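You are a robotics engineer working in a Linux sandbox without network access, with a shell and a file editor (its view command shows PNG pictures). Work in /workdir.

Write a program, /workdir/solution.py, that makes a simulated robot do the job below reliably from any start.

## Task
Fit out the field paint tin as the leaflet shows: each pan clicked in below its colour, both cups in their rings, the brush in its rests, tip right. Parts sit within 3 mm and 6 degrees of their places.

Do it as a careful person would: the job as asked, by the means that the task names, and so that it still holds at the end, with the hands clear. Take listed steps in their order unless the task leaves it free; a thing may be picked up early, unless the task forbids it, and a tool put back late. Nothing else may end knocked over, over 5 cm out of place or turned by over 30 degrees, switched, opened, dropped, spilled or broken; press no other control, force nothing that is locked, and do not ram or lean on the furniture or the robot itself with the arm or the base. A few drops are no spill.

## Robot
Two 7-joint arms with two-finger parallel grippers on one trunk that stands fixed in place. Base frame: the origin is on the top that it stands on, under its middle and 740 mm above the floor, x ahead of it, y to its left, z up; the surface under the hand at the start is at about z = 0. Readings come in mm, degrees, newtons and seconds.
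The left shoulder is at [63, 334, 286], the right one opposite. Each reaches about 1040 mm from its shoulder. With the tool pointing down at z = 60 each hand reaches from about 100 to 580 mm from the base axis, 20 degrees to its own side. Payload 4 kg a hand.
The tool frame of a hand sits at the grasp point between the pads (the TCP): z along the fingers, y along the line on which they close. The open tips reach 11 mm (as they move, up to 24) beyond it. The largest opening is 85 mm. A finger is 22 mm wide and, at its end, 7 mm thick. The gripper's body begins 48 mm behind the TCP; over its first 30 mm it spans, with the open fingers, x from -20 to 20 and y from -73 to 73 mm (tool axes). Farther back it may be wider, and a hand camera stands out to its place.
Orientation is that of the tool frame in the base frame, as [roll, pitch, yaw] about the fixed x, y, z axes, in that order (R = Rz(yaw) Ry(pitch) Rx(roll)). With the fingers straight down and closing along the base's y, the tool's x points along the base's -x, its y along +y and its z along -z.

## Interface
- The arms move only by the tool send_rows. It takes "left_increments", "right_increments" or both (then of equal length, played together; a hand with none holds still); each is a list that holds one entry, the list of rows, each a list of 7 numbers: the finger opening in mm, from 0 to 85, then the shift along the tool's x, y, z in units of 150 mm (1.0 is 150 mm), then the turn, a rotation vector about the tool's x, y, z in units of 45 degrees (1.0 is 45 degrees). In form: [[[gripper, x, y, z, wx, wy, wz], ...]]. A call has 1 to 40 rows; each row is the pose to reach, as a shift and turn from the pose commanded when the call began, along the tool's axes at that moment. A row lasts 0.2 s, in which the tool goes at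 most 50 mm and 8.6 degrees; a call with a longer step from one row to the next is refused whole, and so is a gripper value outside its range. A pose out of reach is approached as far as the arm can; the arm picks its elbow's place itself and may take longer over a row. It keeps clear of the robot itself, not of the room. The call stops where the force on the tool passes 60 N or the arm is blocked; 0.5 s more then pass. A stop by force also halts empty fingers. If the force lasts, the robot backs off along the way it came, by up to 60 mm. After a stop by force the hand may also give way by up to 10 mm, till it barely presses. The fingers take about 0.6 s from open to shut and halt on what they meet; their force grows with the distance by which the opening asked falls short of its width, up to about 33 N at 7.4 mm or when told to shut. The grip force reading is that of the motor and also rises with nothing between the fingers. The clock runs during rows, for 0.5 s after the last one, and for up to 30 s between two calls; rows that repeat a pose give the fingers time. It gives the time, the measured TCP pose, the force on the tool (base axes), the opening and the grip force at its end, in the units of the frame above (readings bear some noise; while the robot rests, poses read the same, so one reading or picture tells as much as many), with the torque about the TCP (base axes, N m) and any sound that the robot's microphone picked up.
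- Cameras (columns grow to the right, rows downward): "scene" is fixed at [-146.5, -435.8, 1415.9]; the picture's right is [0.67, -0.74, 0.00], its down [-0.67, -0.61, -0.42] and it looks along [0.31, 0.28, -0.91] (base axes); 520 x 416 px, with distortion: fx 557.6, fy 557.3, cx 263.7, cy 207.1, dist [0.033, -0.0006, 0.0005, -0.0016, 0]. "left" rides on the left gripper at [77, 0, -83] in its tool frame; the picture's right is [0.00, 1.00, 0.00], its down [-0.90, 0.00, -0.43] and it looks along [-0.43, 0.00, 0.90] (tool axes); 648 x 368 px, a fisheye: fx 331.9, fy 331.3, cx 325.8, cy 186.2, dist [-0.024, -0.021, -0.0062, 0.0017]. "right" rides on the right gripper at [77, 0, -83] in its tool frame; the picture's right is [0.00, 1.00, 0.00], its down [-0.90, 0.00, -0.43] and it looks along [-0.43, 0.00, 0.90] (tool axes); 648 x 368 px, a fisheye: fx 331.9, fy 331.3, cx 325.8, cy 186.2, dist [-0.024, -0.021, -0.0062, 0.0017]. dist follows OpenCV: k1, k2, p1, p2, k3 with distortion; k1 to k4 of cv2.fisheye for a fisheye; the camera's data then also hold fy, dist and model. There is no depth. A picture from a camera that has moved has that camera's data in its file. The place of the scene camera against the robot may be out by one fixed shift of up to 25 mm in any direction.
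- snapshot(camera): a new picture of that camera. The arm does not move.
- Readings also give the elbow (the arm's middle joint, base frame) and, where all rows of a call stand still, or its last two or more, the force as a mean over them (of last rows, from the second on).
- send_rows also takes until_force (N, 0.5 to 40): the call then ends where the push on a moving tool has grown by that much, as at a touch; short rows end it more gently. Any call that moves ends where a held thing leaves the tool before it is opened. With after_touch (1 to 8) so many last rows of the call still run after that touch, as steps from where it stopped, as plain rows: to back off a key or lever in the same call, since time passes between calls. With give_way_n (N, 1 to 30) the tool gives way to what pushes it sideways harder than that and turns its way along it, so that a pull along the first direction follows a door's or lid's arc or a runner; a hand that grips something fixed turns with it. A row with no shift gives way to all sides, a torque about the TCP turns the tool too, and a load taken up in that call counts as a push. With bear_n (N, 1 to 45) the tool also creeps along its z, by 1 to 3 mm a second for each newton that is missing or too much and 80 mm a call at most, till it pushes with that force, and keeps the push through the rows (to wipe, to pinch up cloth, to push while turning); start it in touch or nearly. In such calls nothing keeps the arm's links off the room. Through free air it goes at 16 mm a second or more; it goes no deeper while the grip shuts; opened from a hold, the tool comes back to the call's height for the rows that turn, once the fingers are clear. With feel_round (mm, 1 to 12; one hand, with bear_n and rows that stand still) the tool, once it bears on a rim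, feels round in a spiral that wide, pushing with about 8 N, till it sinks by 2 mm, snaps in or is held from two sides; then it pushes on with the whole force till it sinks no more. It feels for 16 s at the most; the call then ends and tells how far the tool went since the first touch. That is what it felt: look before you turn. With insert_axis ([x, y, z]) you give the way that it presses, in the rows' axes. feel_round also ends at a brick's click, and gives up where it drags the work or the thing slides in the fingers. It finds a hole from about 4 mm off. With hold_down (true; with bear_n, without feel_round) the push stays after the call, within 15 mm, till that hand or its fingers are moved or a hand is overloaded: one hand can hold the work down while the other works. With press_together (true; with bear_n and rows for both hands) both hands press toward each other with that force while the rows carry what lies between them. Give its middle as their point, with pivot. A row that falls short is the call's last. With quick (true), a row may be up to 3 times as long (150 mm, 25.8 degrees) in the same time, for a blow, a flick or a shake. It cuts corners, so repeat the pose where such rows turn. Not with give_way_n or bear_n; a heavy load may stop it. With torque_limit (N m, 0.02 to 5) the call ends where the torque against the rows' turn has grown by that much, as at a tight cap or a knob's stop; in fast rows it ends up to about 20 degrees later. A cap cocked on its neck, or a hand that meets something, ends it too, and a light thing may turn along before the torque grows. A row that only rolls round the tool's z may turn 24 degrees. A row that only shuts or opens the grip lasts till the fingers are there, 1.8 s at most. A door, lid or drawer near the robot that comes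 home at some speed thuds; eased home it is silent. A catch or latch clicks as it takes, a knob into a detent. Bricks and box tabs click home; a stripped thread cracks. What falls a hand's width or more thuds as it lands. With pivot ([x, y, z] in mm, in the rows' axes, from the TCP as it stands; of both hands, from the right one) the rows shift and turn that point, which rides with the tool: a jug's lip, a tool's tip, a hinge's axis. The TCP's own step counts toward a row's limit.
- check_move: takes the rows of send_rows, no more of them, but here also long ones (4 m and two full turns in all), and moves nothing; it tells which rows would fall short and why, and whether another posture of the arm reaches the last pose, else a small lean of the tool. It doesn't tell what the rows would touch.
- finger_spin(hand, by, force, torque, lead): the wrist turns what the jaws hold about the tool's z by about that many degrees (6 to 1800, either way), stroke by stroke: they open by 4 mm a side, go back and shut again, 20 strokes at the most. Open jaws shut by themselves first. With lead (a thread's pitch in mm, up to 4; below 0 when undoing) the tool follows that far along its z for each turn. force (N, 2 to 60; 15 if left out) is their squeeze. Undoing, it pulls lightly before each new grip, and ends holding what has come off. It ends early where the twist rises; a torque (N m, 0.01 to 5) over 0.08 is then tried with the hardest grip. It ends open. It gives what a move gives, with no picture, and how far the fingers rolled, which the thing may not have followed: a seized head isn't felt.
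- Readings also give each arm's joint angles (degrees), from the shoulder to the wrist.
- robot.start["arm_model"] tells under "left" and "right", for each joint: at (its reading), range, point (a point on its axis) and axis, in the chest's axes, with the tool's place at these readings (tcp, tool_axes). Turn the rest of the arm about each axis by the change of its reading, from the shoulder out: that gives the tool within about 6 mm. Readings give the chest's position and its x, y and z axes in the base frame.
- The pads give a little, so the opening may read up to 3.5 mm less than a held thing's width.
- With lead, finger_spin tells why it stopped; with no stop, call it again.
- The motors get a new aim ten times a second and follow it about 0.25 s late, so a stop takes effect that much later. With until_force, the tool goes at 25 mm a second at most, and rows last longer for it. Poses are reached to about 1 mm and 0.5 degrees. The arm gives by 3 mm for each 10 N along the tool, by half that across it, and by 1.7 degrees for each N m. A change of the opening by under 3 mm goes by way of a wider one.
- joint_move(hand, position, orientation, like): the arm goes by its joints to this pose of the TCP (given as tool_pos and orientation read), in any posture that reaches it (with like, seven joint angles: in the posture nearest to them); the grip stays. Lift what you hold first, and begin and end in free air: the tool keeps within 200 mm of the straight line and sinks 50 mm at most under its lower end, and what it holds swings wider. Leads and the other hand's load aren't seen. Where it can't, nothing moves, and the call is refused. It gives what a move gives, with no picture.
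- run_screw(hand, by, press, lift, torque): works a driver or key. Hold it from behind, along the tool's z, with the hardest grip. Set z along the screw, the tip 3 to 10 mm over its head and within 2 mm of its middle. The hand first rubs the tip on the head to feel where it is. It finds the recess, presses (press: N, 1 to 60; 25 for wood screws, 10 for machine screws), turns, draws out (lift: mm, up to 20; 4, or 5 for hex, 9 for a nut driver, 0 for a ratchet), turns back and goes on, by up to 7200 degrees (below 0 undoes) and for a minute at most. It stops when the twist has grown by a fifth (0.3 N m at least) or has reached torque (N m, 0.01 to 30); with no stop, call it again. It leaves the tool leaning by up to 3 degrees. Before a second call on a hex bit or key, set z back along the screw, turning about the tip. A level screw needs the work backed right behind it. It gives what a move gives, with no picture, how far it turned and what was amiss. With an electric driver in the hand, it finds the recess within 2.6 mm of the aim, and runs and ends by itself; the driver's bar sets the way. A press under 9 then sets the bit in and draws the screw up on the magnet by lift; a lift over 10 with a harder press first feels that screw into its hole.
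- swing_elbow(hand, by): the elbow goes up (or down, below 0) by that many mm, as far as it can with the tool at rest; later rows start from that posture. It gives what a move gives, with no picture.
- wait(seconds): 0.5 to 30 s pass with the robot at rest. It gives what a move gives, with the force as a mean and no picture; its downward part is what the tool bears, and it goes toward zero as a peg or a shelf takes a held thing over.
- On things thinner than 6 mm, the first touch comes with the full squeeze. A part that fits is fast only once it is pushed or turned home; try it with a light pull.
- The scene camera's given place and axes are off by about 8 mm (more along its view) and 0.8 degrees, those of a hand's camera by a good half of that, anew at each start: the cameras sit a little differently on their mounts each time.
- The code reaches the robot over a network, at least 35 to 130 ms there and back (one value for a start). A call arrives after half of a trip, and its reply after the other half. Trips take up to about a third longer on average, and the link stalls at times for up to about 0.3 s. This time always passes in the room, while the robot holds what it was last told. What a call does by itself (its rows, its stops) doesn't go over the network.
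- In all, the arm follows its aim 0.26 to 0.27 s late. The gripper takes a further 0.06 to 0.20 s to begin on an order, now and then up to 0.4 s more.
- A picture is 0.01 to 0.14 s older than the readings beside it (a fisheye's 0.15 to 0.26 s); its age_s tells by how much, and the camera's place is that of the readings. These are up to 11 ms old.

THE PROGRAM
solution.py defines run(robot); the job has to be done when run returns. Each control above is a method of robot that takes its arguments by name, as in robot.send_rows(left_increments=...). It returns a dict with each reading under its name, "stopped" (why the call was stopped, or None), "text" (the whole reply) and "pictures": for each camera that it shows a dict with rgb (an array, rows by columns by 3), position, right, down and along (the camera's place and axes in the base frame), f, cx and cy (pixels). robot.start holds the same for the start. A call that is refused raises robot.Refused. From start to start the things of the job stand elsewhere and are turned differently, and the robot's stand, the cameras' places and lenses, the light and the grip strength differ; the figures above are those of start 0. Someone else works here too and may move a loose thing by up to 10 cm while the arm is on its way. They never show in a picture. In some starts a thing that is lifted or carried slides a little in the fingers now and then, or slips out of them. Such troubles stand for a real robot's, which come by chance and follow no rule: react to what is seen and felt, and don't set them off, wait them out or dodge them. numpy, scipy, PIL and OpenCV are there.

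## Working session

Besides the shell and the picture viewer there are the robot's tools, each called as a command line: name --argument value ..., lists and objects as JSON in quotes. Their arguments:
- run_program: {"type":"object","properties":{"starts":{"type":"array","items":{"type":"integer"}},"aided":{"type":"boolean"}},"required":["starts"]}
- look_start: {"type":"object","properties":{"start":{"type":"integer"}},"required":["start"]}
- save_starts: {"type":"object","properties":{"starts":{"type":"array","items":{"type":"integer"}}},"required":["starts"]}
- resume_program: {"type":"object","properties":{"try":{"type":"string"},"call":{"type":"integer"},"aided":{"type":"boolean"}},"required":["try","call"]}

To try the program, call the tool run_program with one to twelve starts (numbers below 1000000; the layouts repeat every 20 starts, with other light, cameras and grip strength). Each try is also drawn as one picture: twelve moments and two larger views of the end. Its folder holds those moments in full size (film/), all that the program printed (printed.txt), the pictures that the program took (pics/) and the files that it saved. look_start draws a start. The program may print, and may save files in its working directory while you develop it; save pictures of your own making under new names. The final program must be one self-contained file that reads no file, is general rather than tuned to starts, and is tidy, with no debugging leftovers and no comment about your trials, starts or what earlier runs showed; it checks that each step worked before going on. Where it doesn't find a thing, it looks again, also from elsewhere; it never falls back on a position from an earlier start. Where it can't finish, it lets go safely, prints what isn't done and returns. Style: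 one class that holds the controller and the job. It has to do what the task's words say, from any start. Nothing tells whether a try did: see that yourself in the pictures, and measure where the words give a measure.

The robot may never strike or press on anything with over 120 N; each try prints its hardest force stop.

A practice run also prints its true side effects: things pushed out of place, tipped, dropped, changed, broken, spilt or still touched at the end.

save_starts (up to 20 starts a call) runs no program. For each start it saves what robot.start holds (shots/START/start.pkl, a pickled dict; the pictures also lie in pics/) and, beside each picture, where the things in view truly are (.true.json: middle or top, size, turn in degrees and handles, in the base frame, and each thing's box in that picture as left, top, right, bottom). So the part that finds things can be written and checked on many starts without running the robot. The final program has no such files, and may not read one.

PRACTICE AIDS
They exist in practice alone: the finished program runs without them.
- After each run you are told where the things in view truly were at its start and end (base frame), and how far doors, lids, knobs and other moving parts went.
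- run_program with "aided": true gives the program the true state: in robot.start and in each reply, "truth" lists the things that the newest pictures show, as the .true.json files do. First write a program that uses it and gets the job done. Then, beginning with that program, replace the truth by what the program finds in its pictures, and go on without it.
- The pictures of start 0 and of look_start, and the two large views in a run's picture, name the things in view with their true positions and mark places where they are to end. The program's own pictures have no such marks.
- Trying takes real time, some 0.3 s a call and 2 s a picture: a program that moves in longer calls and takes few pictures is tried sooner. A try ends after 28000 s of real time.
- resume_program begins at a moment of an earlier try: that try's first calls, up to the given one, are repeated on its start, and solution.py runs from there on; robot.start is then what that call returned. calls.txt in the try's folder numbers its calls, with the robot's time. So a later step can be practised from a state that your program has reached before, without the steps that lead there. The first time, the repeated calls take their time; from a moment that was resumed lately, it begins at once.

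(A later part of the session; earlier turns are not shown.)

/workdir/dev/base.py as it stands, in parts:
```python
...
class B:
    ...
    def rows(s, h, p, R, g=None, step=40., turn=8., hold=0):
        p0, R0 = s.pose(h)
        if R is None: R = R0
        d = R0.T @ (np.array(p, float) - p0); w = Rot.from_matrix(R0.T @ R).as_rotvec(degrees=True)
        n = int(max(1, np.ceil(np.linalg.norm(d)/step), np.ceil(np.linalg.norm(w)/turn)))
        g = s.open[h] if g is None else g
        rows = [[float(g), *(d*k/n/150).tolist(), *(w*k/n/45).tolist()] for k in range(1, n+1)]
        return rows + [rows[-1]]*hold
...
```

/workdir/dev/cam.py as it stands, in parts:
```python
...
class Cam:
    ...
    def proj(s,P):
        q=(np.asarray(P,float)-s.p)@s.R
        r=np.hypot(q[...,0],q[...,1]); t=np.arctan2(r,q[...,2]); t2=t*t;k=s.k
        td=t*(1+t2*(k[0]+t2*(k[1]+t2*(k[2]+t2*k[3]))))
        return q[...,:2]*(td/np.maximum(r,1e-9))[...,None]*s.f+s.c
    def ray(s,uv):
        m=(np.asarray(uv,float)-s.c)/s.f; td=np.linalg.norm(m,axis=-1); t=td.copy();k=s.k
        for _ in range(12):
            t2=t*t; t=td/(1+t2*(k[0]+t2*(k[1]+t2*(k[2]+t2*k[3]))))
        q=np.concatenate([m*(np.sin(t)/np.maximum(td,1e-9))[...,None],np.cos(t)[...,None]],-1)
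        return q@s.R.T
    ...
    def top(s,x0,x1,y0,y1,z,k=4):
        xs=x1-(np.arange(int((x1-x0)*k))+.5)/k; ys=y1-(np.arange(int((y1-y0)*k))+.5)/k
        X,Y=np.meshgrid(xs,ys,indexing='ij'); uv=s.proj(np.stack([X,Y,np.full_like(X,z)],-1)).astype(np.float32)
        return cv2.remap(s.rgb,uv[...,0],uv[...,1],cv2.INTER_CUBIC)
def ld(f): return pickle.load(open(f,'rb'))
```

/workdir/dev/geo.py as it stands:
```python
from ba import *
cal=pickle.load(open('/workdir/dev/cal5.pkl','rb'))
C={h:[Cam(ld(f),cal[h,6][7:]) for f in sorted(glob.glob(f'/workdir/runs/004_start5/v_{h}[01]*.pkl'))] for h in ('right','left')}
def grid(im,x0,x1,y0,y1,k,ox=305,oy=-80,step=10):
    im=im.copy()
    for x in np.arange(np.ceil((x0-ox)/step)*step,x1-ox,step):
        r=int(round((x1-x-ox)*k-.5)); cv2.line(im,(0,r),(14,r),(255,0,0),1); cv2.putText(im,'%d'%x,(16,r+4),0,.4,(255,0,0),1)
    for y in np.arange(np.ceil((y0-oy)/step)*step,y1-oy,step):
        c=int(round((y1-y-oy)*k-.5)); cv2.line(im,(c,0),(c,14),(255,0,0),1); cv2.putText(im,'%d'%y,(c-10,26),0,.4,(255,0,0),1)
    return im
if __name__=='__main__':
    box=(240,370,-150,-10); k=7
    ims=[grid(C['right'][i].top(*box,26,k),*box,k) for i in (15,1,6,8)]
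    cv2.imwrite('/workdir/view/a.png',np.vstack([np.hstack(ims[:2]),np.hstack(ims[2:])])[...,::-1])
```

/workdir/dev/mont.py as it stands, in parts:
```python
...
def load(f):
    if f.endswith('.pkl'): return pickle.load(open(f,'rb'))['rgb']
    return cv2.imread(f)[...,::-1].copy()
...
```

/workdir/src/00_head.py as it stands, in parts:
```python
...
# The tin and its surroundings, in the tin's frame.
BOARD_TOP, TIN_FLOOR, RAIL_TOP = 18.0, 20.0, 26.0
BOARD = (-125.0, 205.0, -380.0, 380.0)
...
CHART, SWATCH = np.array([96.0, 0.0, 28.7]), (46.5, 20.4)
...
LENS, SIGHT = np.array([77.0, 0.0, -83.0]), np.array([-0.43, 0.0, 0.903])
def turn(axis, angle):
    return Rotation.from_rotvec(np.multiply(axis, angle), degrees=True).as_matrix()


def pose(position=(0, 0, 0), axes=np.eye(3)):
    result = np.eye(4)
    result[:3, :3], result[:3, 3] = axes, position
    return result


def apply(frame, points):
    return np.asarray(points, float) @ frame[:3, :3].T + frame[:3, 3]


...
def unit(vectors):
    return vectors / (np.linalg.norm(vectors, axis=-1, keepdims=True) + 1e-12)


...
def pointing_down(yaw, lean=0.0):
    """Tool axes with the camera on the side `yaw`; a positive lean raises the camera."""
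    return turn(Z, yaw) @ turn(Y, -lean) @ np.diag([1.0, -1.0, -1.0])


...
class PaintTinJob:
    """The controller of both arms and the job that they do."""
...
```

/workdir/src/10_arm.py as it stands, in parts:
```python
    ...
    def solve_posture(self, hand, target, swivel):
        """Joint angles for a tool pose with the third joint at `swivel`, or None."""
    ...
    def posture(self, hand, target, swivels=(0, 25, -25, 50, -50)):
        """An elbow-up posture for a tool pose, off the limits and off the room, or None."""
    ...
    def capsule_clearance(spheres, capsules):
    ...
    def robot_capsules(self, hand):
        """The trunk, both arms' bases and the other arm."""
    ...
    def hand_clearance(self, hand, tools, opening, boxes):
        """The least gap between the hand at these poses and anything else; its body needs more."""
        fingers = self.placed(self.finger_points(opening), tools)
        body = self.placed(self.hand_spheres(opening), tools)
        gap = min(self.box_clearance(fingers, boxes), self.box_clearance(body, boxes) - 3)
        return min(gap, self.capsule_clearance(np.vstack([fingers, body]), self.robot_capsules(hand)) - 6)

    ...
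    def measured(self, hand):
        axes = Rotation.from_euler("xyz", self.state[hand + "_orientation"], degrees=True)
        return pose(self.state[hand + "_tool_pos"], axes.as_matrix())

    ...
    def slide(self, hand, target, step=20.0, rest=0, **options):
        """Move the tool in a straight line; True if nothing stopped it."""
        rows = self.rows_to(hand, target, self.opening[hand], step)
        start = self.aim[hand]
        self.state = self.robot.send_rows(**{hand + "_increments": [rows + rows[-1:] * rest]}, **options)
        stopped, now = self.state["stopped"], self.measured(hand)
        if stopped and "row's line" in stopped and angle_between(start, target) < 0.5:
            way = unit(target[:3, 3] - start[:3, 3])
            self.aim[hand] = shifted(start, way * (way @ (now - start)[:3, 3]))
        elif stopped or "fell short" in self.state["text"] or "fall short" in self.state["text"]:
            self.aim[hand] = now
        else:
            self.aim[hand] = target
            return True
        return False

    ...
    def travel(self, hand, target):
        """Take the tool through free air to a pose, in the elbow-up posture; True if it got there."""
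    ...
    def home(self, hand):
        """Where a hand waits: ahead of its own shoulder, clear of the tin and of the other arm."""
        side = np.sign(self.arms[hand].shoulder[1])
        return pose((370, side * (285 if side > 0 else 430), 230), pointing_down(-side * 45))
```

View /workdir/view/a.png

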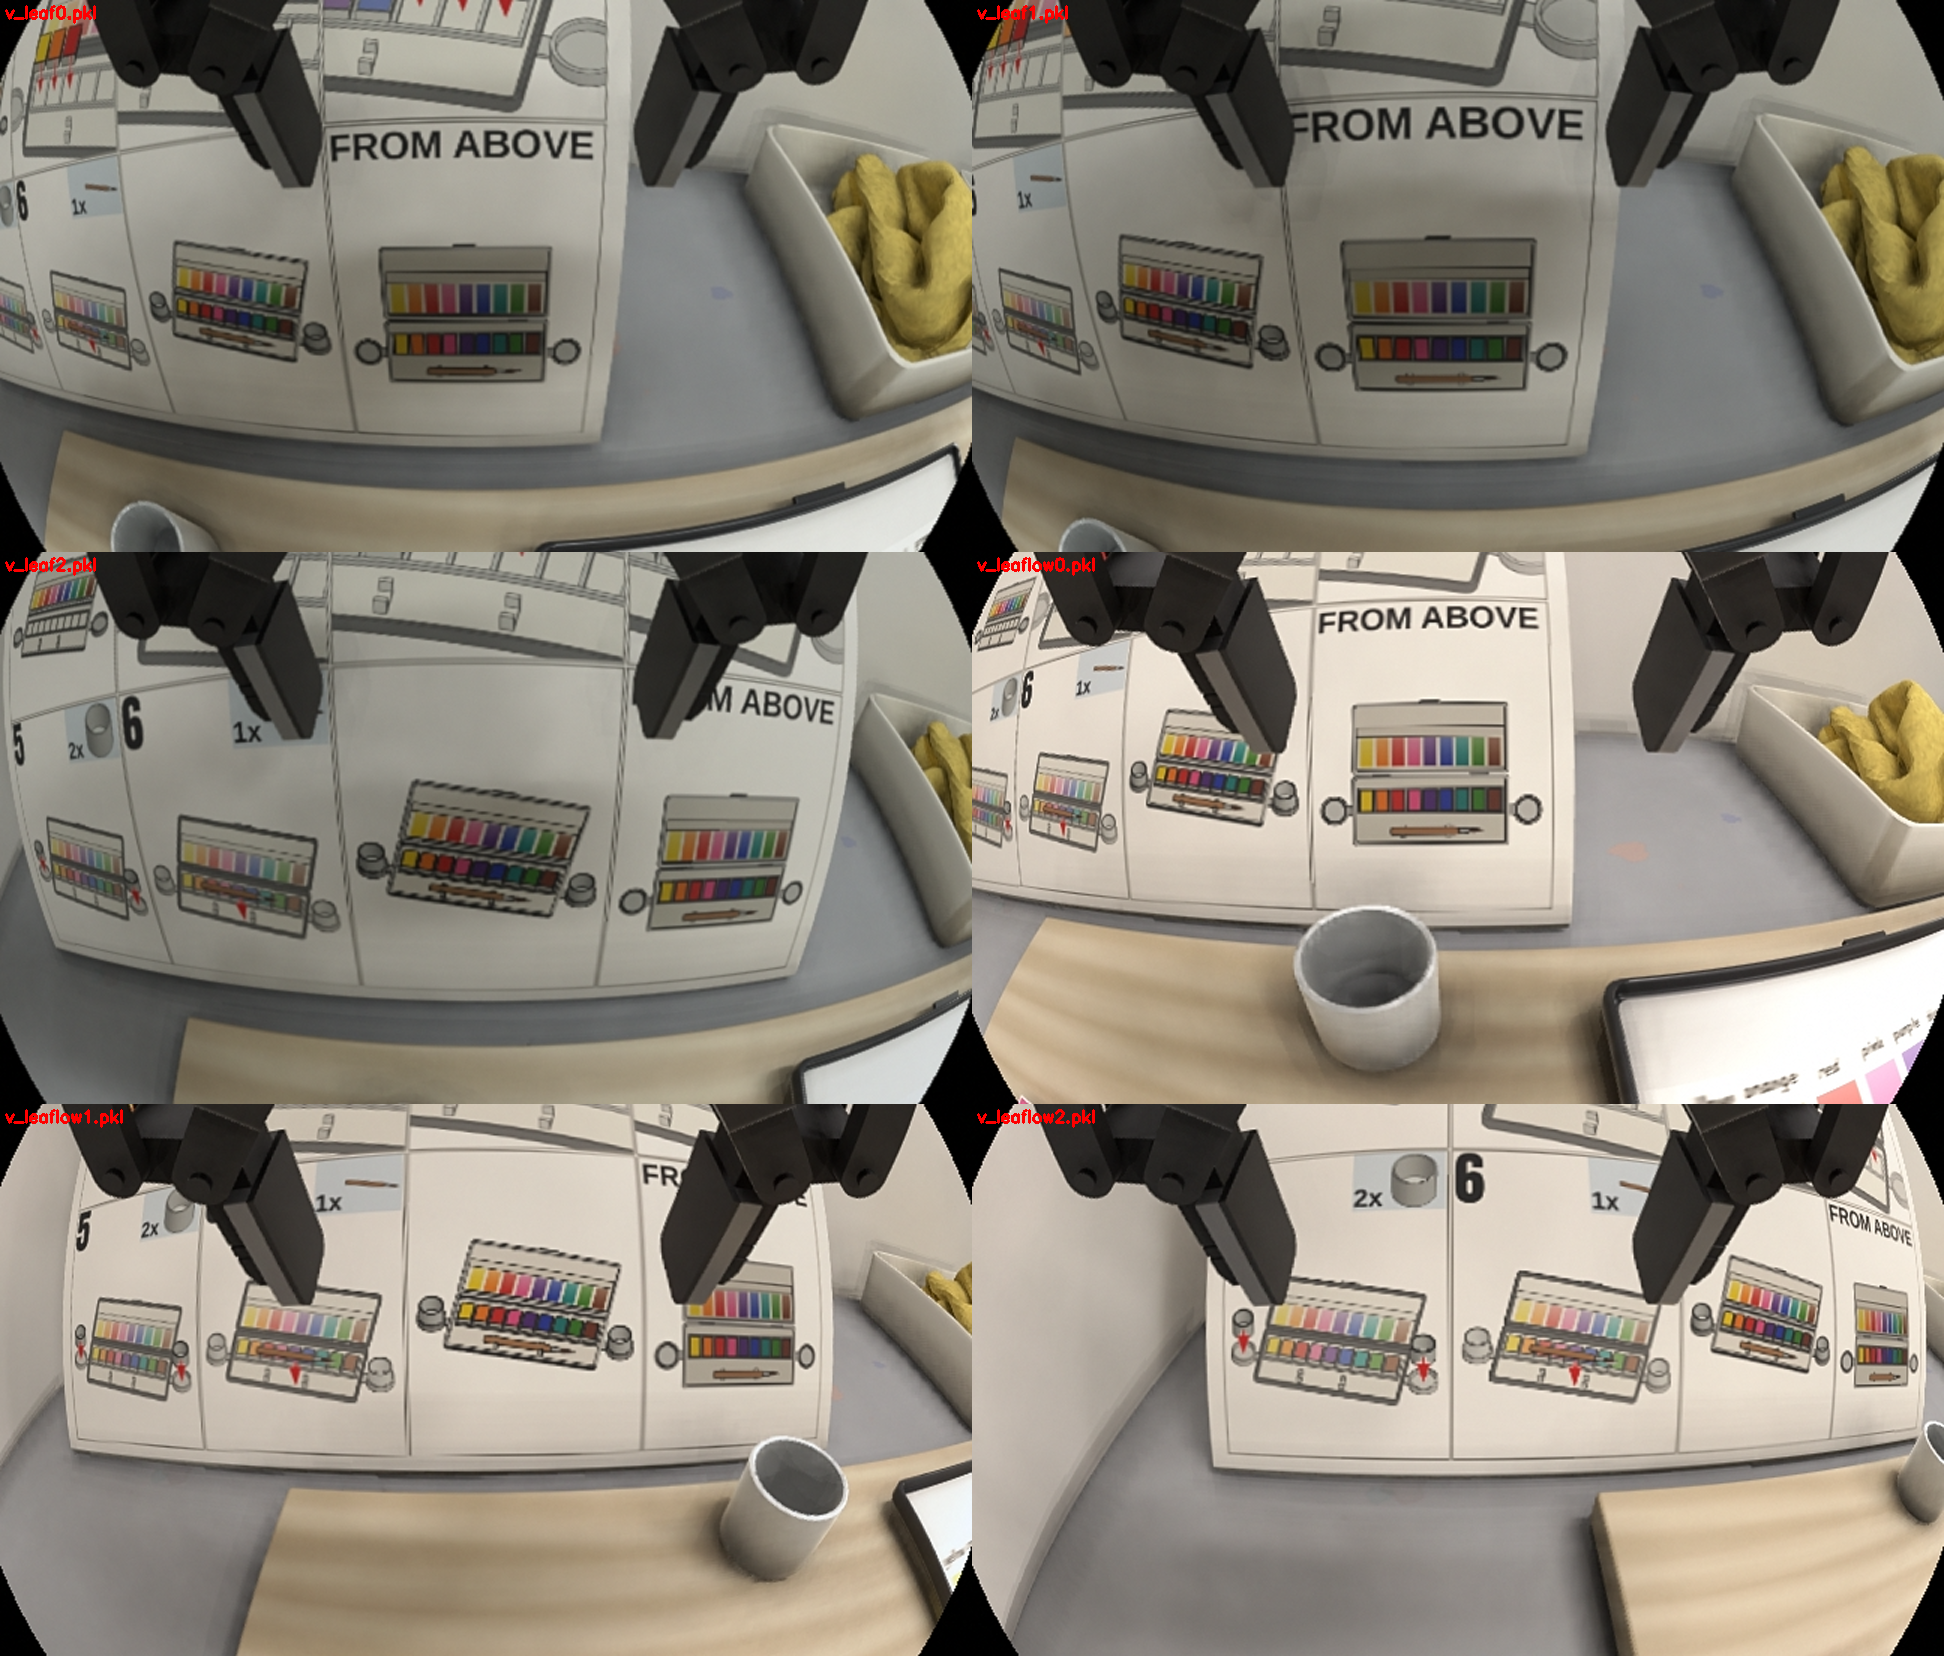

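```bash
cd /workdir; cat > dev/leaf.py <<'E'
from ba import *
import sys
ims=[]
# rough picture points (flipped, x1.5) of: left cup, right cup, lid top-left, lid top-right
S={'runs/005_start5/v_leaf1.pkl':[(1331-972,356),(1550-972,355),(1342-972,241),(1535-972,241)],
   'runs/005_start5/v_leaf0.pkl':[(368,351),(566,351),(380,248),(550,248)],
   'runs/003_start3/v_leaflow0.pkl':[(1335-972,810-552),(1527-972,808-552),(1353-972,704-552),(1506-972,703-552)]}
k=4; ref=None
for f,p in S.items():
    c=Cam(ld('/workdir/'+f)); uv=np.array([(647-((x+.5)/1.5-.5),367-((y+.5)/1.5-.5)) for x,y in p])
    r=c.ray(uv)@c.R; n=r[:,:2]/r[:,2:]
    W=np.array([(-158.3,0),(158.3,0),(-126,-178),(126,-178)])
    H=cv2.getPerspectiveTransform(W.astype(np.float32),n.astype(np.float32))
    X,Y=np.meshgrid(np.arange(-190,190,1/k),np.arange(-40,70,1/k))
    q=np.stack([X,Y,np.ones_like(X)],-1)@H.T; q/=q[...,2:]
    u=c.proj(c.p+q@c.R.T).astype(np.float32)
    im=cv2.remap(c.rgb,u[...,0],u[...,1],cv2.INTER_CUBIC).astype(float); im=np.clip(im/np.percentile(im,97)*240,0,255).astype(np.uint8)
    g=im.astype(float)
    xs=X[0]
    def prof(y0,y1): return g[int((y0+40)*k):int((y1+40)*k)].mean(0)
    wall=prof(25,45).mean(1)
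    def dip(pr,a,b):
        m=(xs>a)&(xs<b); w=np.clip(np.percentile(pr[m],70)-pr[m]-15,0,None); return (xs[m]*w).sum()/w.sum()
    a,b=dip(wall,-138,-112),dip(wall,112,138)
    print(f,'walls',a,b,'mid',(a+b)/2,'half',(b-a)/2)
    pr=prof(31,35); 
    for x in list(range(-76,-56,2))+list(range(36,96,2)):
        print(x,pr[int((x+190)*k)].round().astype(int),end=' ')
    print()
    im=im.copy()
    for x in range(-180,181,10): cv2.line(im,((x+190)*k,400 if x%50 else 380),((x+190)*k,440),(255,0,0),1)
    ims.append(im)
cv2.imwrite('/workdir/view/a.png',np.vstack(ims)[...,::-1])
E
cd dev; python3 leaf.py; python3 - <<'E'
from ba import *
from geo import grid
ims=[]
for n in ('purple','green'):
    d=ld(f'/workdir/runs/006_start3/v_{n}_pre.pkl'); print([t for t in d['truth'] if 'brush' in t['name'] or n in t['name']])
    box=(255,445,-460,-330)
    ims.append(grid(Cam(d).top(*box,30,5),*box,5,305,-130))
cv2.imwrite('/workdir/view/b.png',np.hstack(ims)[...,::-1])
E
```

```text
runs/005_start5/v_leaf1.pkl walls -126.28506492918667 120.88355869552669 mid -2.7007531168299934 half 123.58431181235667
-76 [150 145 126] -74 [151 146 128] -72 [154 149 130] -70 [149 143 127] -68 [132 125 111] -66 [110 101  86] -64 [96 84 67] -62 [96 80 63] -60 [105  86  69] -58 [108  88  68] 36 [118 100  78] 38 [124 104  83] 40 [128 110  89] 42 [126 110  90] 44 [117 105  86] 46 [112 104  88] 48 [108 104  90] 50 [105 102  90] 52 [104 102  90] 54 [104 101  90] 56 [106 101  90] 58 [106 102  90] 60 [108 104  91] 62 [107 105  91] 64 [107 106  92] 66 [108 105  91] 68 [109 105  93] 70 [111 106  93] 72 [112 108  95] 74 [115 112  98] 76 [120 116 102] 78 [130 125 110] 80 [143 137 121] 82 [157 151 134] 84 [167 161 143] 86 [172 166 148] 88 [173 168 149] 90 [174 169 150] 92 [173 168 150] 94 [173 169 149] 
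runs/005_start5/v_leaf0.pkl walls -121.84260508734795 119.96531545793094 mid -0.9386448147085034 half 120.90396027263944
-76 [135 130 111] -74 [137 131 111] -72 [137 131 113] -70 [137 131 113] -68 [133 126 107] -66 [111 103  85] -64 [80 68 51] -62 [73 57 40] -60 [82 64 45] -58 [86 66 46] 36 [90 69 48] 38 [89 68 48] 40 [88 69 49] 42 [84 67 50] 44 [76 64 48] 46 [89 80 66] 48 [115 108  95] 50 [124 120 106] 52 [124 120 106] 54 [122 120 105] 56 [121 118 103] 58 [118 114 100] 60 [110 103  90] 62 [91 85 72] 64 [84 77 64] 66 [81 74 61] 68 [79 71 58] 70 [81 72 59] 72 [88 78 64] 74 [94 84 70] 76 [99 89 76] 78 [103  94  81] 80 [104  97  82] 82 [101  95  80] 84 [105  99  85] 86 [129 123 108] 88 [147 141 124] 90 [159 154 135] 92 [163 159 138] 94 [162 158 137] 
runs/003_start3/v_leaflow0.pkl walls -126.13259052461213 120.38331401534876 mid -2.8746382546316838 half 123.25795226998045
-76 [174 164 148] -74 [176 165 149] -72 [182 173 157] -70 [156 145 130] -68 [122 108  93] -66 [105  86  68] -64 [98 73 53] -62 [108  79  56] -60 [115  82  59] -58 [116  83  60] 36 [124  91  68] 38 [121  90  68] 40 [111  84  64] 42 [89 68 53] 44 [66 51 39] 46 [76 66 57] 48 [87 80 71] 50 [88 82 74] 52 [85 79 71] 54 [86 80 71] 56 [86 80 72] 58 [88 81 73] 60 [82 75 67] 62 [73 65 58] 64 [67 57 50] 66 [64 54 46] 68 [64 54 46] 70 [67 57 49] 72 [70 60 52] 74 [79 68 58] 76 [95 84 73] 78 [117 105  93] 80 [150 139 125] 82 [171 160 145] 84 [177 166 150] 86 [181 171 154] 88 [183 173 155] 90 [182 172 153] 92 [182 172 153] 94 [182 172 153] 
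[{'name': 'pocket brush', 'centre': [349.0, -355.0, 30.0], 'size': [12.0, 12.0, 153.0], 'yaw': -90.0, 'tilt': 90, 'foot_top_z': [24.0, 36.0]}, {'name': 'purple paint pan', 'centre': [380.0, -430.0, 25.0], 'size': [22.0, 36.0, 14.0], 'yaw': -86.0, 'tilt': 0, 'foot_top_z': [18.0, 32.0]}]
[{'name': 'pocket brush', 'centre': [349.0, -355.0, 30.0], 'size': [12.0, 12.0, 153.0], 'yaw': -90.0, 'tilt': 90, 'foot_top_z': [24.0, 36.0]}, {'name': 'green paint pan', 'centre': [310.0, -430.0, 25.0], 'size': [22.0, 36.0, 14.0], 'yaw': -82.0, 'tilt': 0, 'foot_top_z': [18.0, 32.0]}]
```

View /workdir/view/a.png

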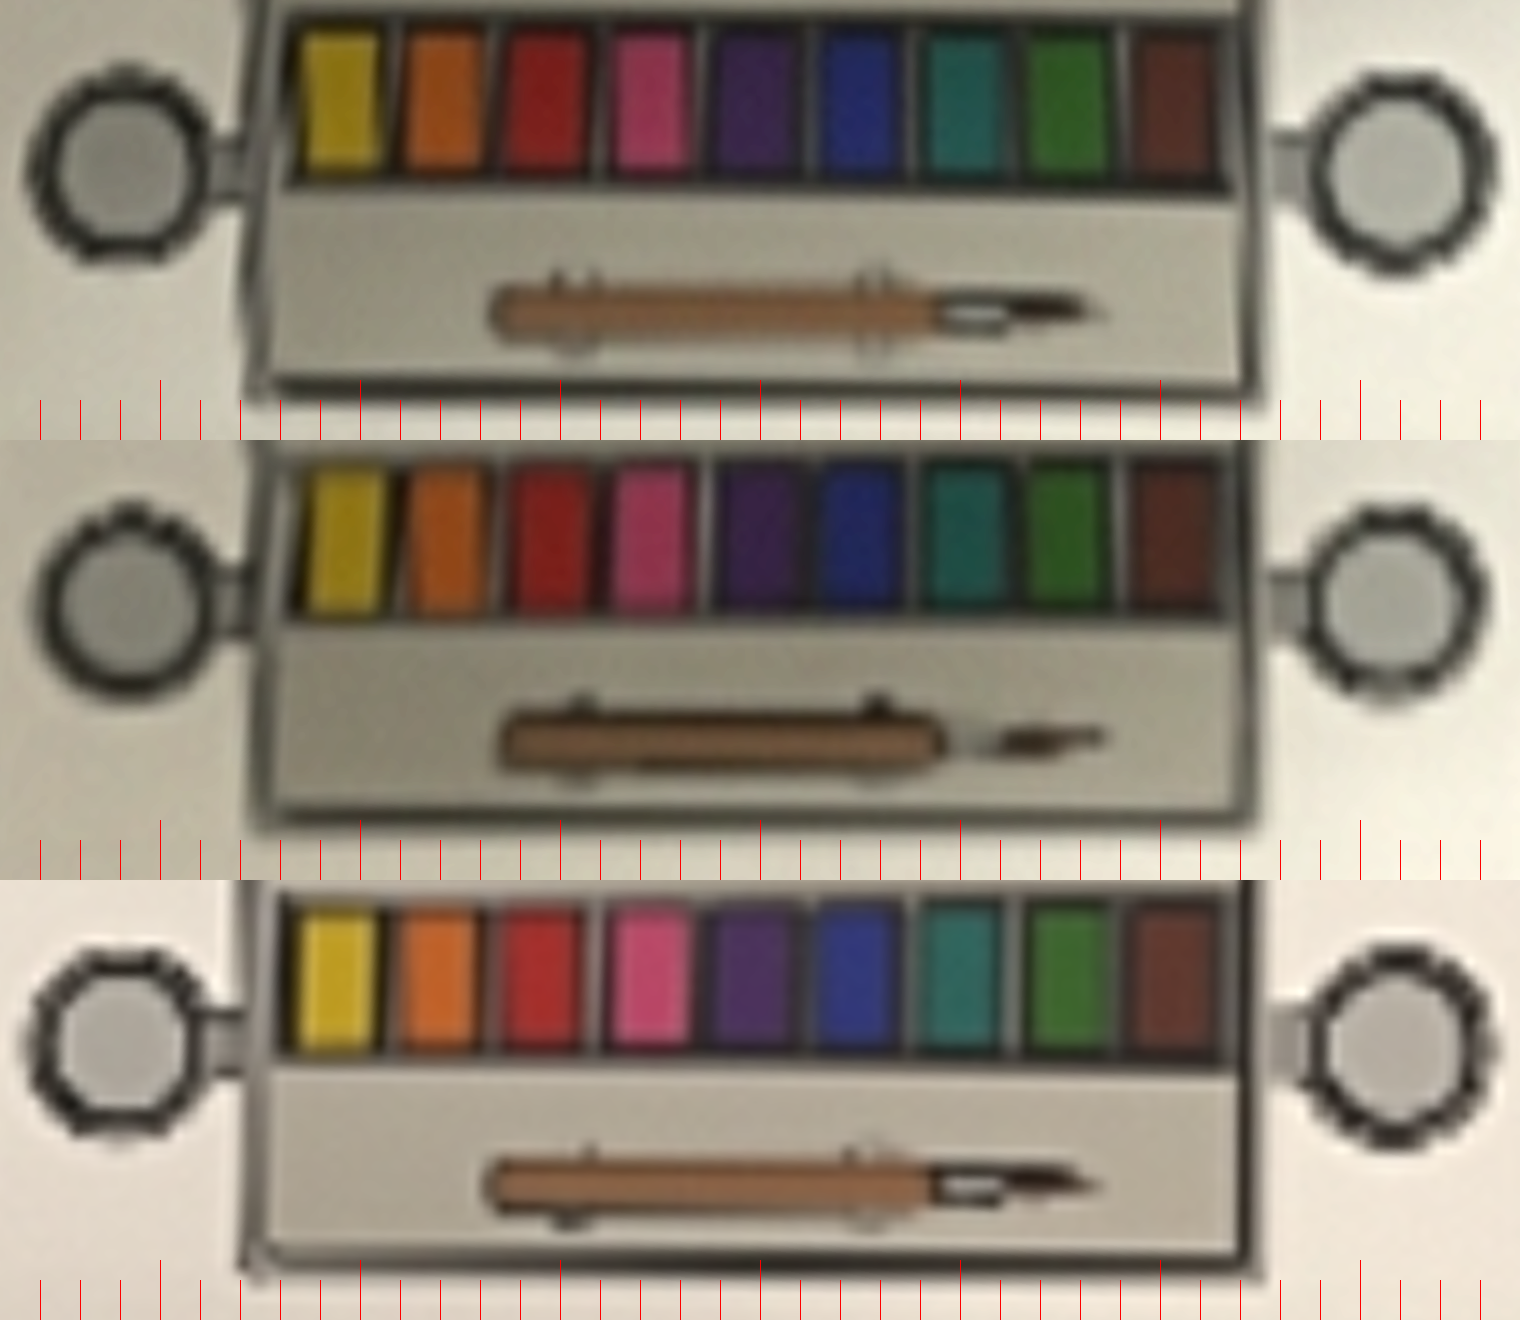

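View /workdir/view/b.png

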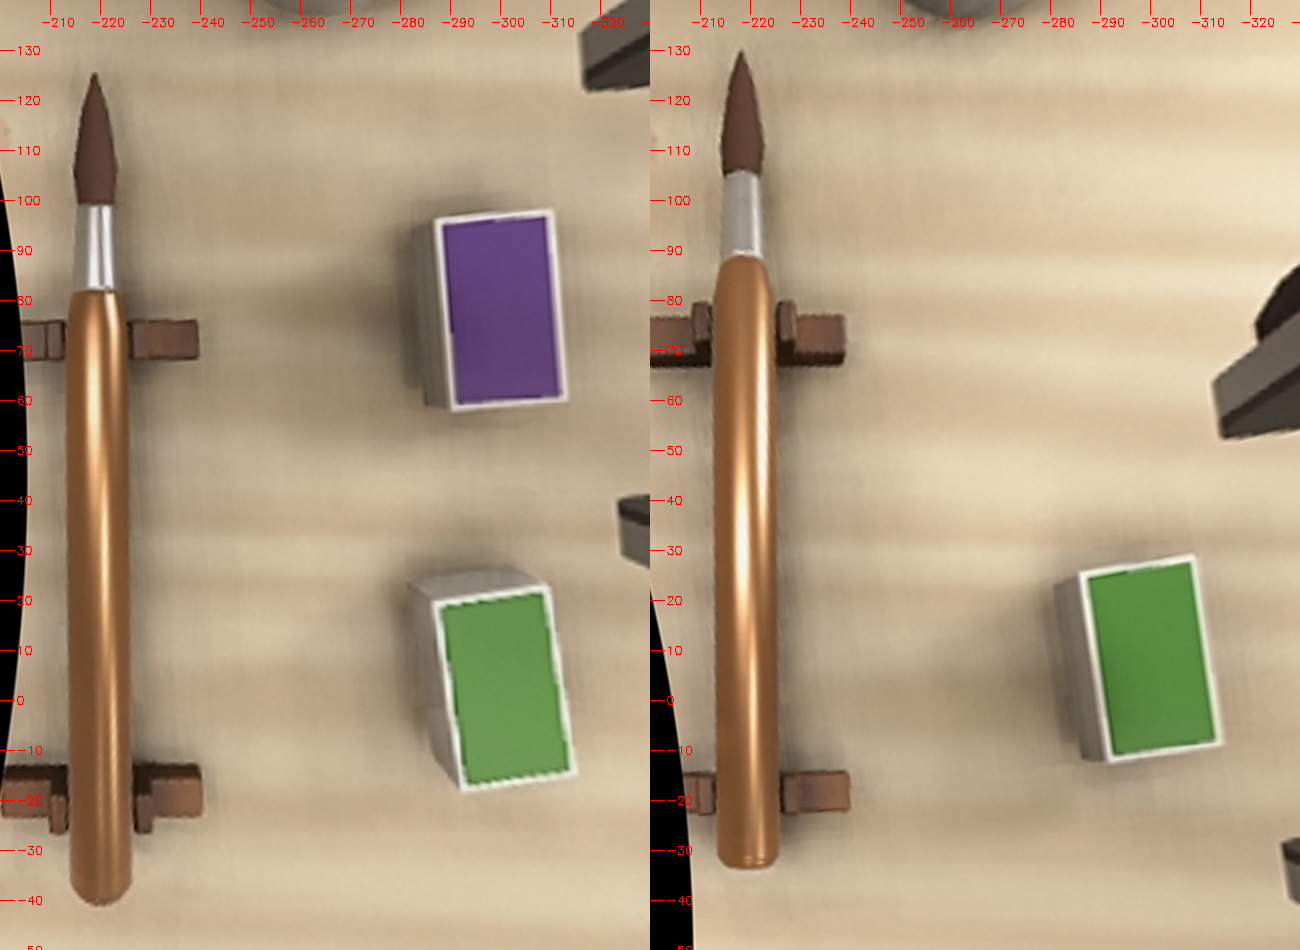

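```bash
cd /workdir; df -h . | tail -1; ls runs/006_start3/pics | head -8; cat runs/006_start3/pics/$(ls runs/006_start3/pics | grep json | sed -n 4p); du -sh runs/006_start3/pics; python3 - <<'E'
import pickle
d=pickle.load(open('shots/7/start.pkl','rb'))
print({k:(v if k!='rgb' else v.shape) for k,v in d['pictures']['right'].items()})
print(d['arm_model']['right'])
print([k for k in d])
E
```

```text
/dev/vda        252G  1.6G   80G   2% /
000_left.json
000_left.png
000_right.json
000_right.png
000_scene.json
000_scene.png
006_left.json
006_left.png
{"position": [329.8, 103.9, 177.0], "right": [-0.9926, -0.1219, 0.0009], "down": [-0.1096, 0.8951, 0.4322], "along": [-0.0534, 0.4289, -0.9018], "f": 331.9, "cx": 325.8, "cy": 186.2, "fy": 331.3, "dist": [-0.024, -0.021, -0.0062, 0.0017], "model": "fisheye", "age_s": 0.206}7.0M	runs/006_start3/pics
{'position': array([297.1, -36.6, 406.3]), 'right': array([-2.e-04,  1.e+00, -8.e-04]), 'down': array([9.032e-01, 5.000e-04, 4.293e-01]), 'along': array([ 4.293e-01, -7.000e-04, -9.032e-01]), 'f': 331.9, 'cx': 325.8, 'cy': 186.2, 'fy': 331.3, 'dist': array([-0.024 , -0.021 , -0.0062,  0.0017]), 'model': 'fisheye', 'age_s': 0.171, 'rgb': (368, 648, 3)}
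{'at': [38.21, 16.88, -6.35, 83.44, 1.87, 79.78, 135.41], 'range': [[-175.0, 175.0], [-126.0, 126.0], [-175.0, 175.0], [2.0, 145.0], [-175.0, 175.0], [-117.0, 117.0], [-175.0, 175.0]], 'point': [[60.0, -330.0, -128.3], [63.3, -334.2, 0.0], [115.3, -301.4, 201.4], [158.8, -259.1, 402.9], [300.4, -110.5, 366.1], [374.5, -37.1, 347.3], [374.3, -37.0, 179.9]], 'axis': [[0.0, 0.0, 1.0], [-0.6186, 0.7857, 0.0], [-0.2282, -0.1796, -0.9569], [-0.6979, 0.7155, 0.0321], [-0.7005, -0.6913, 0.1774], [-0.7024, 0.7118, 0.0001], [0.0, -0.0001, 1.0]], 'slides': [False, False, False, False, False, False, False], 'tcp': [374.3, -37.0, 37.8], 'tool_axes': [[-1.0, -0.0005, 0.0], [-0.0005, 1.0, 0.0001], [0.0, 0.0001, -1.0]]}
['stopped', 'text', 'time_s', 'left_tool_pos', 'left_orientation', 'left_force', 'left_wrist_torque', 'left_opening', 'left_grip_force', 'left_joint angles', 'left_elbow', 'right_tool_pos', 'right_orientation', 'right_force', 'right_wrist_torque', 'right_opening', 'right_grip_force', 'right_joint angles', 'right_elbow', 'chest position', 'chest axes', 'pictures', 'arm_model']
```

```bash
cd /workdir; sed -i 's/BOARD_TOP, TIN_FLOOR, RAIL_TOP = 18.0, 20.0, 26.0/BOARD_TOP, TIN_FLOOR, RAIL_TOP = 18.0, 22.0, 26.0/; s/(-22, -10, -242, -208, 0, 27), (58, 70, -242, -208, 0, 27),  # the brush.s stand/*[(x - 5, x + 5, -245, -205, 0, 25) for x in (-15, 70)],  # the brush'"'"'s stand\n    *[(x - 5, x + 5, -235, -215, 0, 35) for x in (-15, 70)],/' src/00_head.py
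cat > src/20_eye.py <<'E'

    # ------------------------------------------------------------------ cameras

    def picture(self, hand, given):
        """A hand camera's picture with its lens, its given place and the tool's pose."""
        axes = Rotation.from_matrix(np.array([given["right"], given["down"], given["along"]]).T)
        return Record(hand=hand, rgb=given["rgb"].astype(np.float32), tool=self.measured(hand),
                      given=pose(given["position"], axes.as_matrix()), bend=np.array(given["dist"]),
                      focus=np.array([given["f"], given["fy"]]), middle=np.array([given["cx"], given["cy"]]),
                      opening=self.state[hand + "_opening"], robot=self.robot_capsules(hand))

    def snapshot(self, hand):
        self.slide(hand, self.aim[hand])
        return self.picture(hand, self.robot.snapshot(camera=hand)["pictures"][hand])

    def camera(self, picture, mount=None):
        """The camera's pose, corrected for how it sits on its mount."""
        mount = self.mount[picture.hand] if mount is None else mount
        return picture.given @ pose(mount[:3], turn(mount[3:], 1))

    def project(self, picture, points, mount=None):
        camera = self.camera(picture, mount)
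        local = (np.asarray(points, float) - camera[:3, 3]) @ camera[:3, :3]
        radius = np.hypot(local[..., 0], local[..., 1]) + 1e-9
        angle = np.minimum(np.arctan2(radius, local[..., 2]), 1.45)
        bent = angle * np.polyval([*picture.bend[::-1], 1], angle ** 2)
        return local[..., :2] * (bent / radius)[..., None] * picture.focus + picture.middle

    def rays(self, picture, pixels):
        offset = (np.asarray(pixels, float) - picture.middle) / picture.focus
        angle = bent = np.linalg.norm(offset, axis=-1, keepdims=True)
        for _ in range(8):
            angle = bent / np.polyval([*picture.bend[::-1], 1], np.minimum(angle, 1.3) ** 2)
        local = np.concatenate([unit(offset) * np.sin(angle), np.cos(angle)], -1)
        return local @ self.camera(picture)[:3, :3].T

    def at_height(self, picture, pixels, height):
        """Where the rays of these pixels meet a level plane."""
        origin, rays = self.camera(picture)[:3, 3], self.rays(picture, pixels)
        return origin + rays * ((height - origin[2]) / np.minimum(rays[..., 2], -1e-3))[..., None]

    def in_sight(self, camera, point, capsules):
        """Whether no part of the robot stands between a camera and a point."""
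        line = np.linspace(camera, point, 25)[1:-1]
        return self.capsule_clearance(np.column_stack([line, np.linspace(0, 12, 23)]), capsules) > 0

    def viewpoints(self, hand, point, reach, toward=-Z, yaw=None):
        """Tool poses that show a point from `reach` away, the best first."""
        start, found = self.angles(hand), []
        for lean in (25, 10, 40, -5, 55, 70):
            for turned in range(0, 360, 30) if yaw is None else np.add(yaw, (0, 15, -15, 30, -30)):
                axes = pointing_down(turned, lean)
                tool = pose(point - axes @ (LENS + reach * SIGHT), axes)
                angles = self.solve_posture(hand, tool, 0)
                if angles is not None:
                    cost = np.degrees(np.arccos(np.clip(axes @ SIGHT @ unit(toward), -1, 1)))
                    cost += np.abs(angles - start).max() / 8 if yaw is None else abs(turned - yaw)
                    found.append((cost, tool))
        load, capsules = self.held[hand], self.robot_capsules(hand)
        boxes = self.boxes(load and load.part)
        for _, tool in sorted(found, key=lambda entry: entry[0]):
            if self.in_sight(apply(tool, LENS), point, capsules) \
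                    and self.hand_clearance(hand, tool, self.opening[hand], boxes) > 12 \
                    and self.posture(hand, tool) is not None:
                yield tool

    def look(self, hand, point, reach, toward=-Z, yaw=None):
        """A picture of a point, or None where this hand can't get one."""
        for _, tool in zip(range(4), self.viewpoints(hand, point, reach, toward, yaw)):
            if self.travel(hand, tool):
                return self.snapshot(hand)
        return None
E
cat > src/rec.py <<'E'


class Recorder:
    def __init__(self, robot):
        import pickle
        self._robot, self.Refused, self.start = robot, robot.Refused, robot.start
        self._file = open('log.pkl', 'wb')
        self._save('start', {}, robot.start)

    def _save(self, name, args, reply):
        import pickle
        if isinstance(reply, dict) and reply.get('pictures'):
            reply = dict(reply, pictures={k: dict(v, rgb=cv2.imencode('.png', v['rgb'])[1]) for k, v in reply['pictures'].items()})
        pickle.dump((name, args, reply), self._file); self._file.flush()

    def note(self, *what):
        self._save('note', what, None)

    def __getattr__(self, name):
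        def call(**args):
            try:
                reply = getattr(self._robot, name)(**args)
            except self.Refused as e:
                self._save(name, args, 'REFUSED ' + str(e)); raise
            self._save(name, args, reply)
            return reply
        return call
E
cat > src/exp2.py <<'E'


def run(robot):
    robot = Recorder(robot)
    j = PaintTinJob(robot)
    T = robot.start['truth']
    j.tin = pose([t for t in T if t['name'] == 'field paint tin'][0]['centre'][:2] + [0])
    def look(tag, h, *a, **k):
        robot.note(tag, h)
        p = j.look(h, *a, **k)
        print(tag, h, p is not None, j.state['time_s'], j.aim[h][:3, 3].round(), j.angles(h).round())
    for h in ('right', 'left'):
        print(h, j.travel(h, j.home(h)), j.angles(h))
    for h in ('right', 'left'):
        s = 1 if h == 'left' else -1
        chart = apply(j.tin, CHART)
        for yaw, lean, d in ((0, 25, 250), (-60, 45, 190), (0, 50, 170), (0, 0, 170), (90, 0, 160), (90, 45, 170)):
            yaw = -s * yaw
            look('cal', h, chart, d, pointing_down(yaw, lean) @ SIGHT, yaw)
        for x, y in ((-120, 90), (-125, 270), (-30, 330), (100, 270)):
            look('survey', h, apply(j.tin, (x, s * y, 15)), 240)
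        for t in T:
            c = np.array(t['centre'])
            if 'pan' in t['name'] and (c[1] - j.tin[1, 3]) * s > 0 and (t['tilt'] or c[2] < 20):
                for az in (0, 120, 240):
                    look('close ' + t['name'], h, c, 150, turn(Z, az) @ turn(Y, 30) @ -Z)
        if s < 0:
            look('brush', h, apply(j.tin, (44, -225, 30)), 160)
        j.travel(h, j.home(h))
E
cat src/00_head.py src/10_arm.py src/20_eye.py src/rec.py src/exp2.py > solution.py
cat > dev/fake.py <<'E'
"""Kinematic stand-in for the robot: moves exactly, no physics, blank pictures."""
import pickle,numpy as np,sys,importlib.util
from scipy.spatial.transform import Rotation as R
def load(path='/workdir/solution.py'):
    spec=importlib.util.spec_from_file_location('sol',path); m=importlib.util.module_from_spec(spec); spec.loader.exec_module(m); return m
class Refused(Exception): pass
class Fake:
    Refused=Refused
    def __init__(s,m,layout):
        s.m=m; s.start=pickle.load(open(f'/workdir/shots/{layout}/start.pkl','rb'))
        s.start['truth']=[t for t in pickle.load(open('/workdir/dev/layouts.pkl','rb'))[layout].values()]
        s.st=dict(s.start); s.j=m.PaintTinJob(s); s.calls=0
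    def put(s,h,T,q):
        s.st=dict(s.st); s.st[h+'_tool_pos']=T[:3,3].tolist(); s.st[h+'_orientation']=R.from_matrix(T[:3,:3]).as_euler('xyz',degrees=True).tolist(); s.st[h+'_joint angles']=list(q); s.st['text']=''; s.j.state=s.st; s.calls+=1
        return s.st
    def joint_move(s,hand,position,orientation,like):
        T=s.m.pose(position,R.from_euler('xyz',orientation,degrees=True).as_matrix())
        dt=np.abs(np.array(like)-s.st[hand+'_joint angles']).max()/21+1
        r=s.put(hand,T,like); r['time_s']+=dt; return r
    def send_rows(s,**k):
        h='left' if 'left_increments' in k else 'right'; rows=k[h+'_increments'][0]; r=np.array(rows[-1])
        T=s.j.measured(h)@s.m.pose(r[1:4]*150,R.from_rotvec(r[4:]*45,degrees=True).as_matrix())
        q=s.j.solve_posture(h,T,s.st[h+'_joint angles'][2]*s.j.arms[h].signs[2])
        o=s.put(h,T,q); o[h+'_opening']=r[0]; o['time_s']+=.2*len(rows)+.6; return o
    def check_move(s,**k): return {'text':'every row is in reach'}
    def snapshot(s,camera): return {'pictures':{camera:s.start['pictures'][camera]},'truth':[]}
if __name__=='__main__':
    import os; os.chdir('/tmp'); m=load()
    for l in sys.argv[1:]:
        print('=====',l); m.run(Fake(m,int(l)))
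E
time python3 dev/fake.py 7 13 8
```

```text
===== 7
right True [-1.81662540e+01  7.81118382e+00  0.00000000e+00  1.13476349e+02
  5.26885606e-04  5.87132000e+01  6.31938398e+01]
left True [ 8.04963239e+00  6.24311410e+00  0.00000000e+00  1.15357819e+02
 -6.98151618e-03  5.84010593e+01  3.69374345e+01]
cal right True 20.12266159738437 [ 318. -130.  171.] [ 57.   7.   0. 137.  45.  30. -95.]
cal right True 24.62525602057448 [324. -84. 100.] [  68.   42.    0.  106.   34.   65. -152.]
cal right True 28.216373432701406 [ 319. -121.   91.] [  61.   24.    0.  137.   64.   27. -136.]
cal right True 35.140340219627085 [ 353. -130.   99.] [ 32.  27.   0. 117.  -4.  41. -29.]
cal right True 40.551712231656964 [ 351. -133.   91.] [ 37.  27.   0. 119.   7.  37.  47.]
cal right True 48.51732625537501 [ 351. -178.   80.] [-28.  39. -25. 135. -60.  28. 156.]
survey right True 52.877516534171775 [ 168. -220.  147.] [  3.  15. -25. 134.  -7.  54. 156.]
survey right True 59.150037257404826 [ 163. -457.  134.] [-90.  42. -50. 120.  17.  72. 146.]
survey right True 63.3309896383572 [ 209. -488.  147.] [-73.  16.   0. 131. -23.  53. 150.]
survey right True 66.47320422258073 [ 339. -428.  147.] [-45.  17.   0. 129. -34.  46. 132.]
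close orange paint pan right True 70.89141297858149 [ 101. -459.   53.] [-100.   34.  -25.  140.   14.   34.  152.]
close orange paint pan right True 72.69141297858148 [ 101. -459.   53.] [-100.   34.  -25.  140.   14.   34.  152.]
close orange paint pan right True 75.5929604589767 [  79. -463.   43.] [-123.   47.  -25.  131.    7.   44.  153.]
brush right True 81.4187293882242 [ 299. -388.   82.] [-39.  28.   0. 132. -31.  41. 156.]
cal left True 94.87248240606309 [ 318. -130.  171.] [ 74.  33.   0.  94.  32.  51. -94.]
cal left True 98.645857585433 [ 334. -159.  111.] [  71.   56.    0.   58.   19.   83. -136.]
cal left True 103.00900528646005 [ 291. -130.   66.] [  93.   54.    0.  103.   73.   59. -153.]
cal left True 110.61240288784403 [ 353. -130.   99.] [ 55.  45.   0.  78.  -5.  59. -52.]
cal left True 116.31913561247103 [ 351. -127.   91.] [59. 46.  0. 78.  3. 60. 30.]
cal left True 123.92616617158245 [351. -82.  80.] [  36.   38.    0.  123. -103.   32.  151.]
survey left True 128.3011158229128 [151. -12. 147.] [ 55.  15.   0. 133. -49.  31. 107.]
survey left True 131.94003669545705 [158. 156. 147.] [ 27.  11.   0. 139. -28.  48. 146.]
survey left True 134.60018827822373 [253. 216. 147.] [  9.  18.   0. 127. -19.  56. 155.]
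survey left True 137.43860539656754 [371. 168. 147.] [  7.  25.   0. 115. -29.  54. 133.]
close red paint pan left True 140.54510303829275 [137. 184.  53.] [ 16.  34. -25. 141.  -4.  27. 144.]
close red paint pan left True 142.34510303829276 [137. 184.  53.] [ 16.  34. -25. 141.  -4.  27. 144.]
close red paint pan left True 144.14510303829277 [137. 184.  53.] [ 16.  34. -25. 141.  -4.  27. 144.]
close teal paint pan left True 147.51680082883337 [151.  72.  53.] [ 49.  35.   0. 127. -30.  40. 158.]
close teal paint pan left True 150.29288268694557 [139.  72.  60.] [ 62.  27.   0. 134. -21.  25. 137.]
close teal paint pan left True 152.75702996399818 [137.  83.  60.] [ 61.  24.   0. 141. -35.  18. 123.]
===== 13
right True [-1.81610158e+01  7.82578987e+00  0.00000000e+00  1.13496706e+02
 -1.97182616e-03  5.86760594e+01  6.31591945e+01]
left True [ 8.05781129e+00  6.23721146e+00  0.00000000e+00  1.15402053e+02
 -2.73987522e-03  5.83635855e+01  3.69379697e+01]
cal right True 22.01123650609347 [ 368. -130.  171.] [ 48.  10.   0. 132.  43.  27. -85.]
cal right True 26.76262467591121 [374. -84. 100.] [  63.   43.    0.  101.   37.   65. -147.]
cal right True 31.007274318565695 [ 368. -130.   91.] [  48.   24.    0.  138.   88.   18. -133.]
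cal right True 37.93294407418105 [ 403. -130.   99.] [ 28.  31.   0. 109.  -3.  45. -26.]
cal right True 43.42935475542028 [ 401. -133.   91.] [ 33.  31.   0. 111.   6.  41.  52.]
cal right True 50.23637509985133 [ 401. -178.   80.] [ -8.  38.   0. 126. -65.  45. 157.]
survey right True 54.27814890550789 [ 213. -236.  147.] [  6.  14.   0. 134. -18.  54. 158.]
survey right True 59.539086784603676 [ 196. -428.  147.] [-67.  19. -25. 129.   0.  58. 161.]
survey right True 62.52956297507986 [ 275. -493.  147.] [-54.  23.   0. 118. -17.  61. 155.]
survey right True 65.26811084727167 [ 405. -433.  147.] [-34.  28.   0. 108. -24.  60. 139.]
close orange paint pan right True 69.78718333619818 [ 154. -501.   49.] [-91.  37. -25. 130.   9.  39. 150.]
close orange paint pan right True 73.38795201395011 [ 165. -487.   56.] [-94.  35. -50. 142.  47.  34. 123.]
close orange paint pan right True 78.9530698561742 [ 132. -505.   39.] [-113.   48.  -25.  125.   -1.   45.  150.]
brush right True 84.24956332653659 [ 332. -384.   82.] [-39.  26.   0. 139. -54.  31. 149.]
cal left True 97.11931563741513 [ 368. -130.  171.] [ 69.  34.   0.  91.  31.  49. -88.]
cal left True 100.86894124877328 [ 363. -168.  100.] [  76.   63.    0.   53.   34.   88. -129.]
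cal left True 105.09204220522854 [ 341. -130.   66.] [  86.   54.    0.  103.   78.   57. -153.]
cal left True 112.82662077020022 [ 403. -130.   99.] [ 51.  49.   0.  71.  -4.  64. -49.]
cal left True 118.56795816537127 [ 401. -127.   91.] [55. 50.  0. 71.  3. 64. 34.]
cal left True 125.47960841490313 [401. -82.  80.] [ 32.  41.   0. 115. -90.  33. 141.]
survey left True 129.44837952887943 [201. -12. 147.] [ 48.  18.   0. 127. -45.  35. 110.]
survey left True 133.02158600719534 [208. 156. 147.] [ 22.  15.   0. 132. -25.  52. 147.]
survey left True 135.5226701558977 [303. 216. 147.] [  8.  23.   0. 119. -17.  60. 154.]
survey left True 138.42434384901307 [421. 168. 147.] [  6.  30.   0. 106. -27.  58. 131.]
close teal paint pan left True 149.01653212498866 [150.  71.  60.] [ 65.  26.   0. 135. -12.  22. -54.]
close teal paint pan left True 155.3239978749414 [158.  63.  60.] [  68.   24.    0.  140.   -9.   12. -148.]
close teal paint pan left True 166.06188244441677 [162.  78.  60.] [ 72.  26.   0. 134.   9.  23.  39.]
===== 8
right True [-1.81360569e+01  7.77166720e+00  0.00000000e+00  1.13474459e+02
  2.87278797e-03  5.87552179e+01  6.31636753e+01]
left True [8.02969728e+00 6.19295517e+00 0.00000000e+00 1.15333266e+02
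 5.83456381e-03 5.84729980e+01 3.69341793e+01]
cal right True 23.326694427709864 [368. -30. 171.] [ 59.  19.   0. 119.  39.  35. -90.]
cal right True 27.202495677700302 [384.  -1. 111.] [  59.   41.    0.   90.   24.   63. -133.]
cal right True 32.2616263158457 [353. -30.  80.] [  72.   36.    0.  132.   93.   38. -161.]
cal right True 40.01204267847952 [403. -30.  99.] [ 39.  36.   0.  97.  -4.  50. -36.]
cal right True 45.59097483091271 [401. -33.  91.] [43. 37.  0. 99.  5. 48. 43.]
cal right True 52.699169793115544 [401. -78.  80.] [  9.  38.   0. 126. -79.  40. 155.]
survey right True 56.43870101463093 [ 201. -148.  147.] [ 18.   9.   0. 142. -38.  42. 134.]
survey right True 60.6361465302555 [ 208. -316.  147.] [-32.  16. -25. 134.  -4.  55. 160.]
survey right True 63.62662272073169 [ 275. -393.  147.] [-42.  16.   0. 131. -23.  53. 149.]
survey right True 66.42178214155858 [ 405. -333.  147.] [-21.  24.   0. 117. -30.  53. 132.]
brush right True 69.03166083263943 [ 349. -288.   82.] [-17.  28.   0. 132. -43.  36. 147.]
cal left True 81.84697863631435 [368. -30. 171.] [ 64.  24.   0. 109.  36.  40. -90.]
cal left True 86.02075909543387 [374. -76. 100.] [  70.   58.    0.   66.   30.   85. -140.]
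cal left True 90.4397824685796 [353. -30.  80.] [  75.   39.    0.  121.   80.   39. -148.]
cal left True 97.32611850420622 [403. -30.  99.] [ 44.  40.   0.  89.  -4.  55. -42.]
cal left True 102.9641982772937 [401. -27.  91.] [48. 41.  0. 90.  4. 53. 39.]
cal left True 110.09638112494295 [401.  18.  80.] [ 18.  38.   0. 124. -85.  38. 151.]
survey left True 113.91591827726867 [201.  88. 147.] [ 32.  11.   0. 138. -43.  38. 125.]
survey left True 117.41457087010545 [208. 256. 147.] [  1.  13.   0. 135. -16.  54. 160.]
survey left True 120.5867182507032 [303. 316. 147.] [-27.  25. -25. 118.  -1.  61. 153.]
survey left True 123.57719444117939 [421. 268. 147.] [ -7.  30.   0. 106. -22.  62. 141.]
close red paint pan left True 138.96703443499368 [195. 401.  53.] [  -7.   40.   50.  140.  -42.   49. -145.]
close red paint pan left True 142.18925874795332 [211. 372.  53.] [  10.   34.   25.  137.  -13.   37. -154.]
close red paint pan left True 143.98925874795333 [211. 372.  53.] [  10.   34.   25.  137.  -13.   37. -154.]
real	0m8.894s
user	0m8.831s
sys	0m0.204s
```

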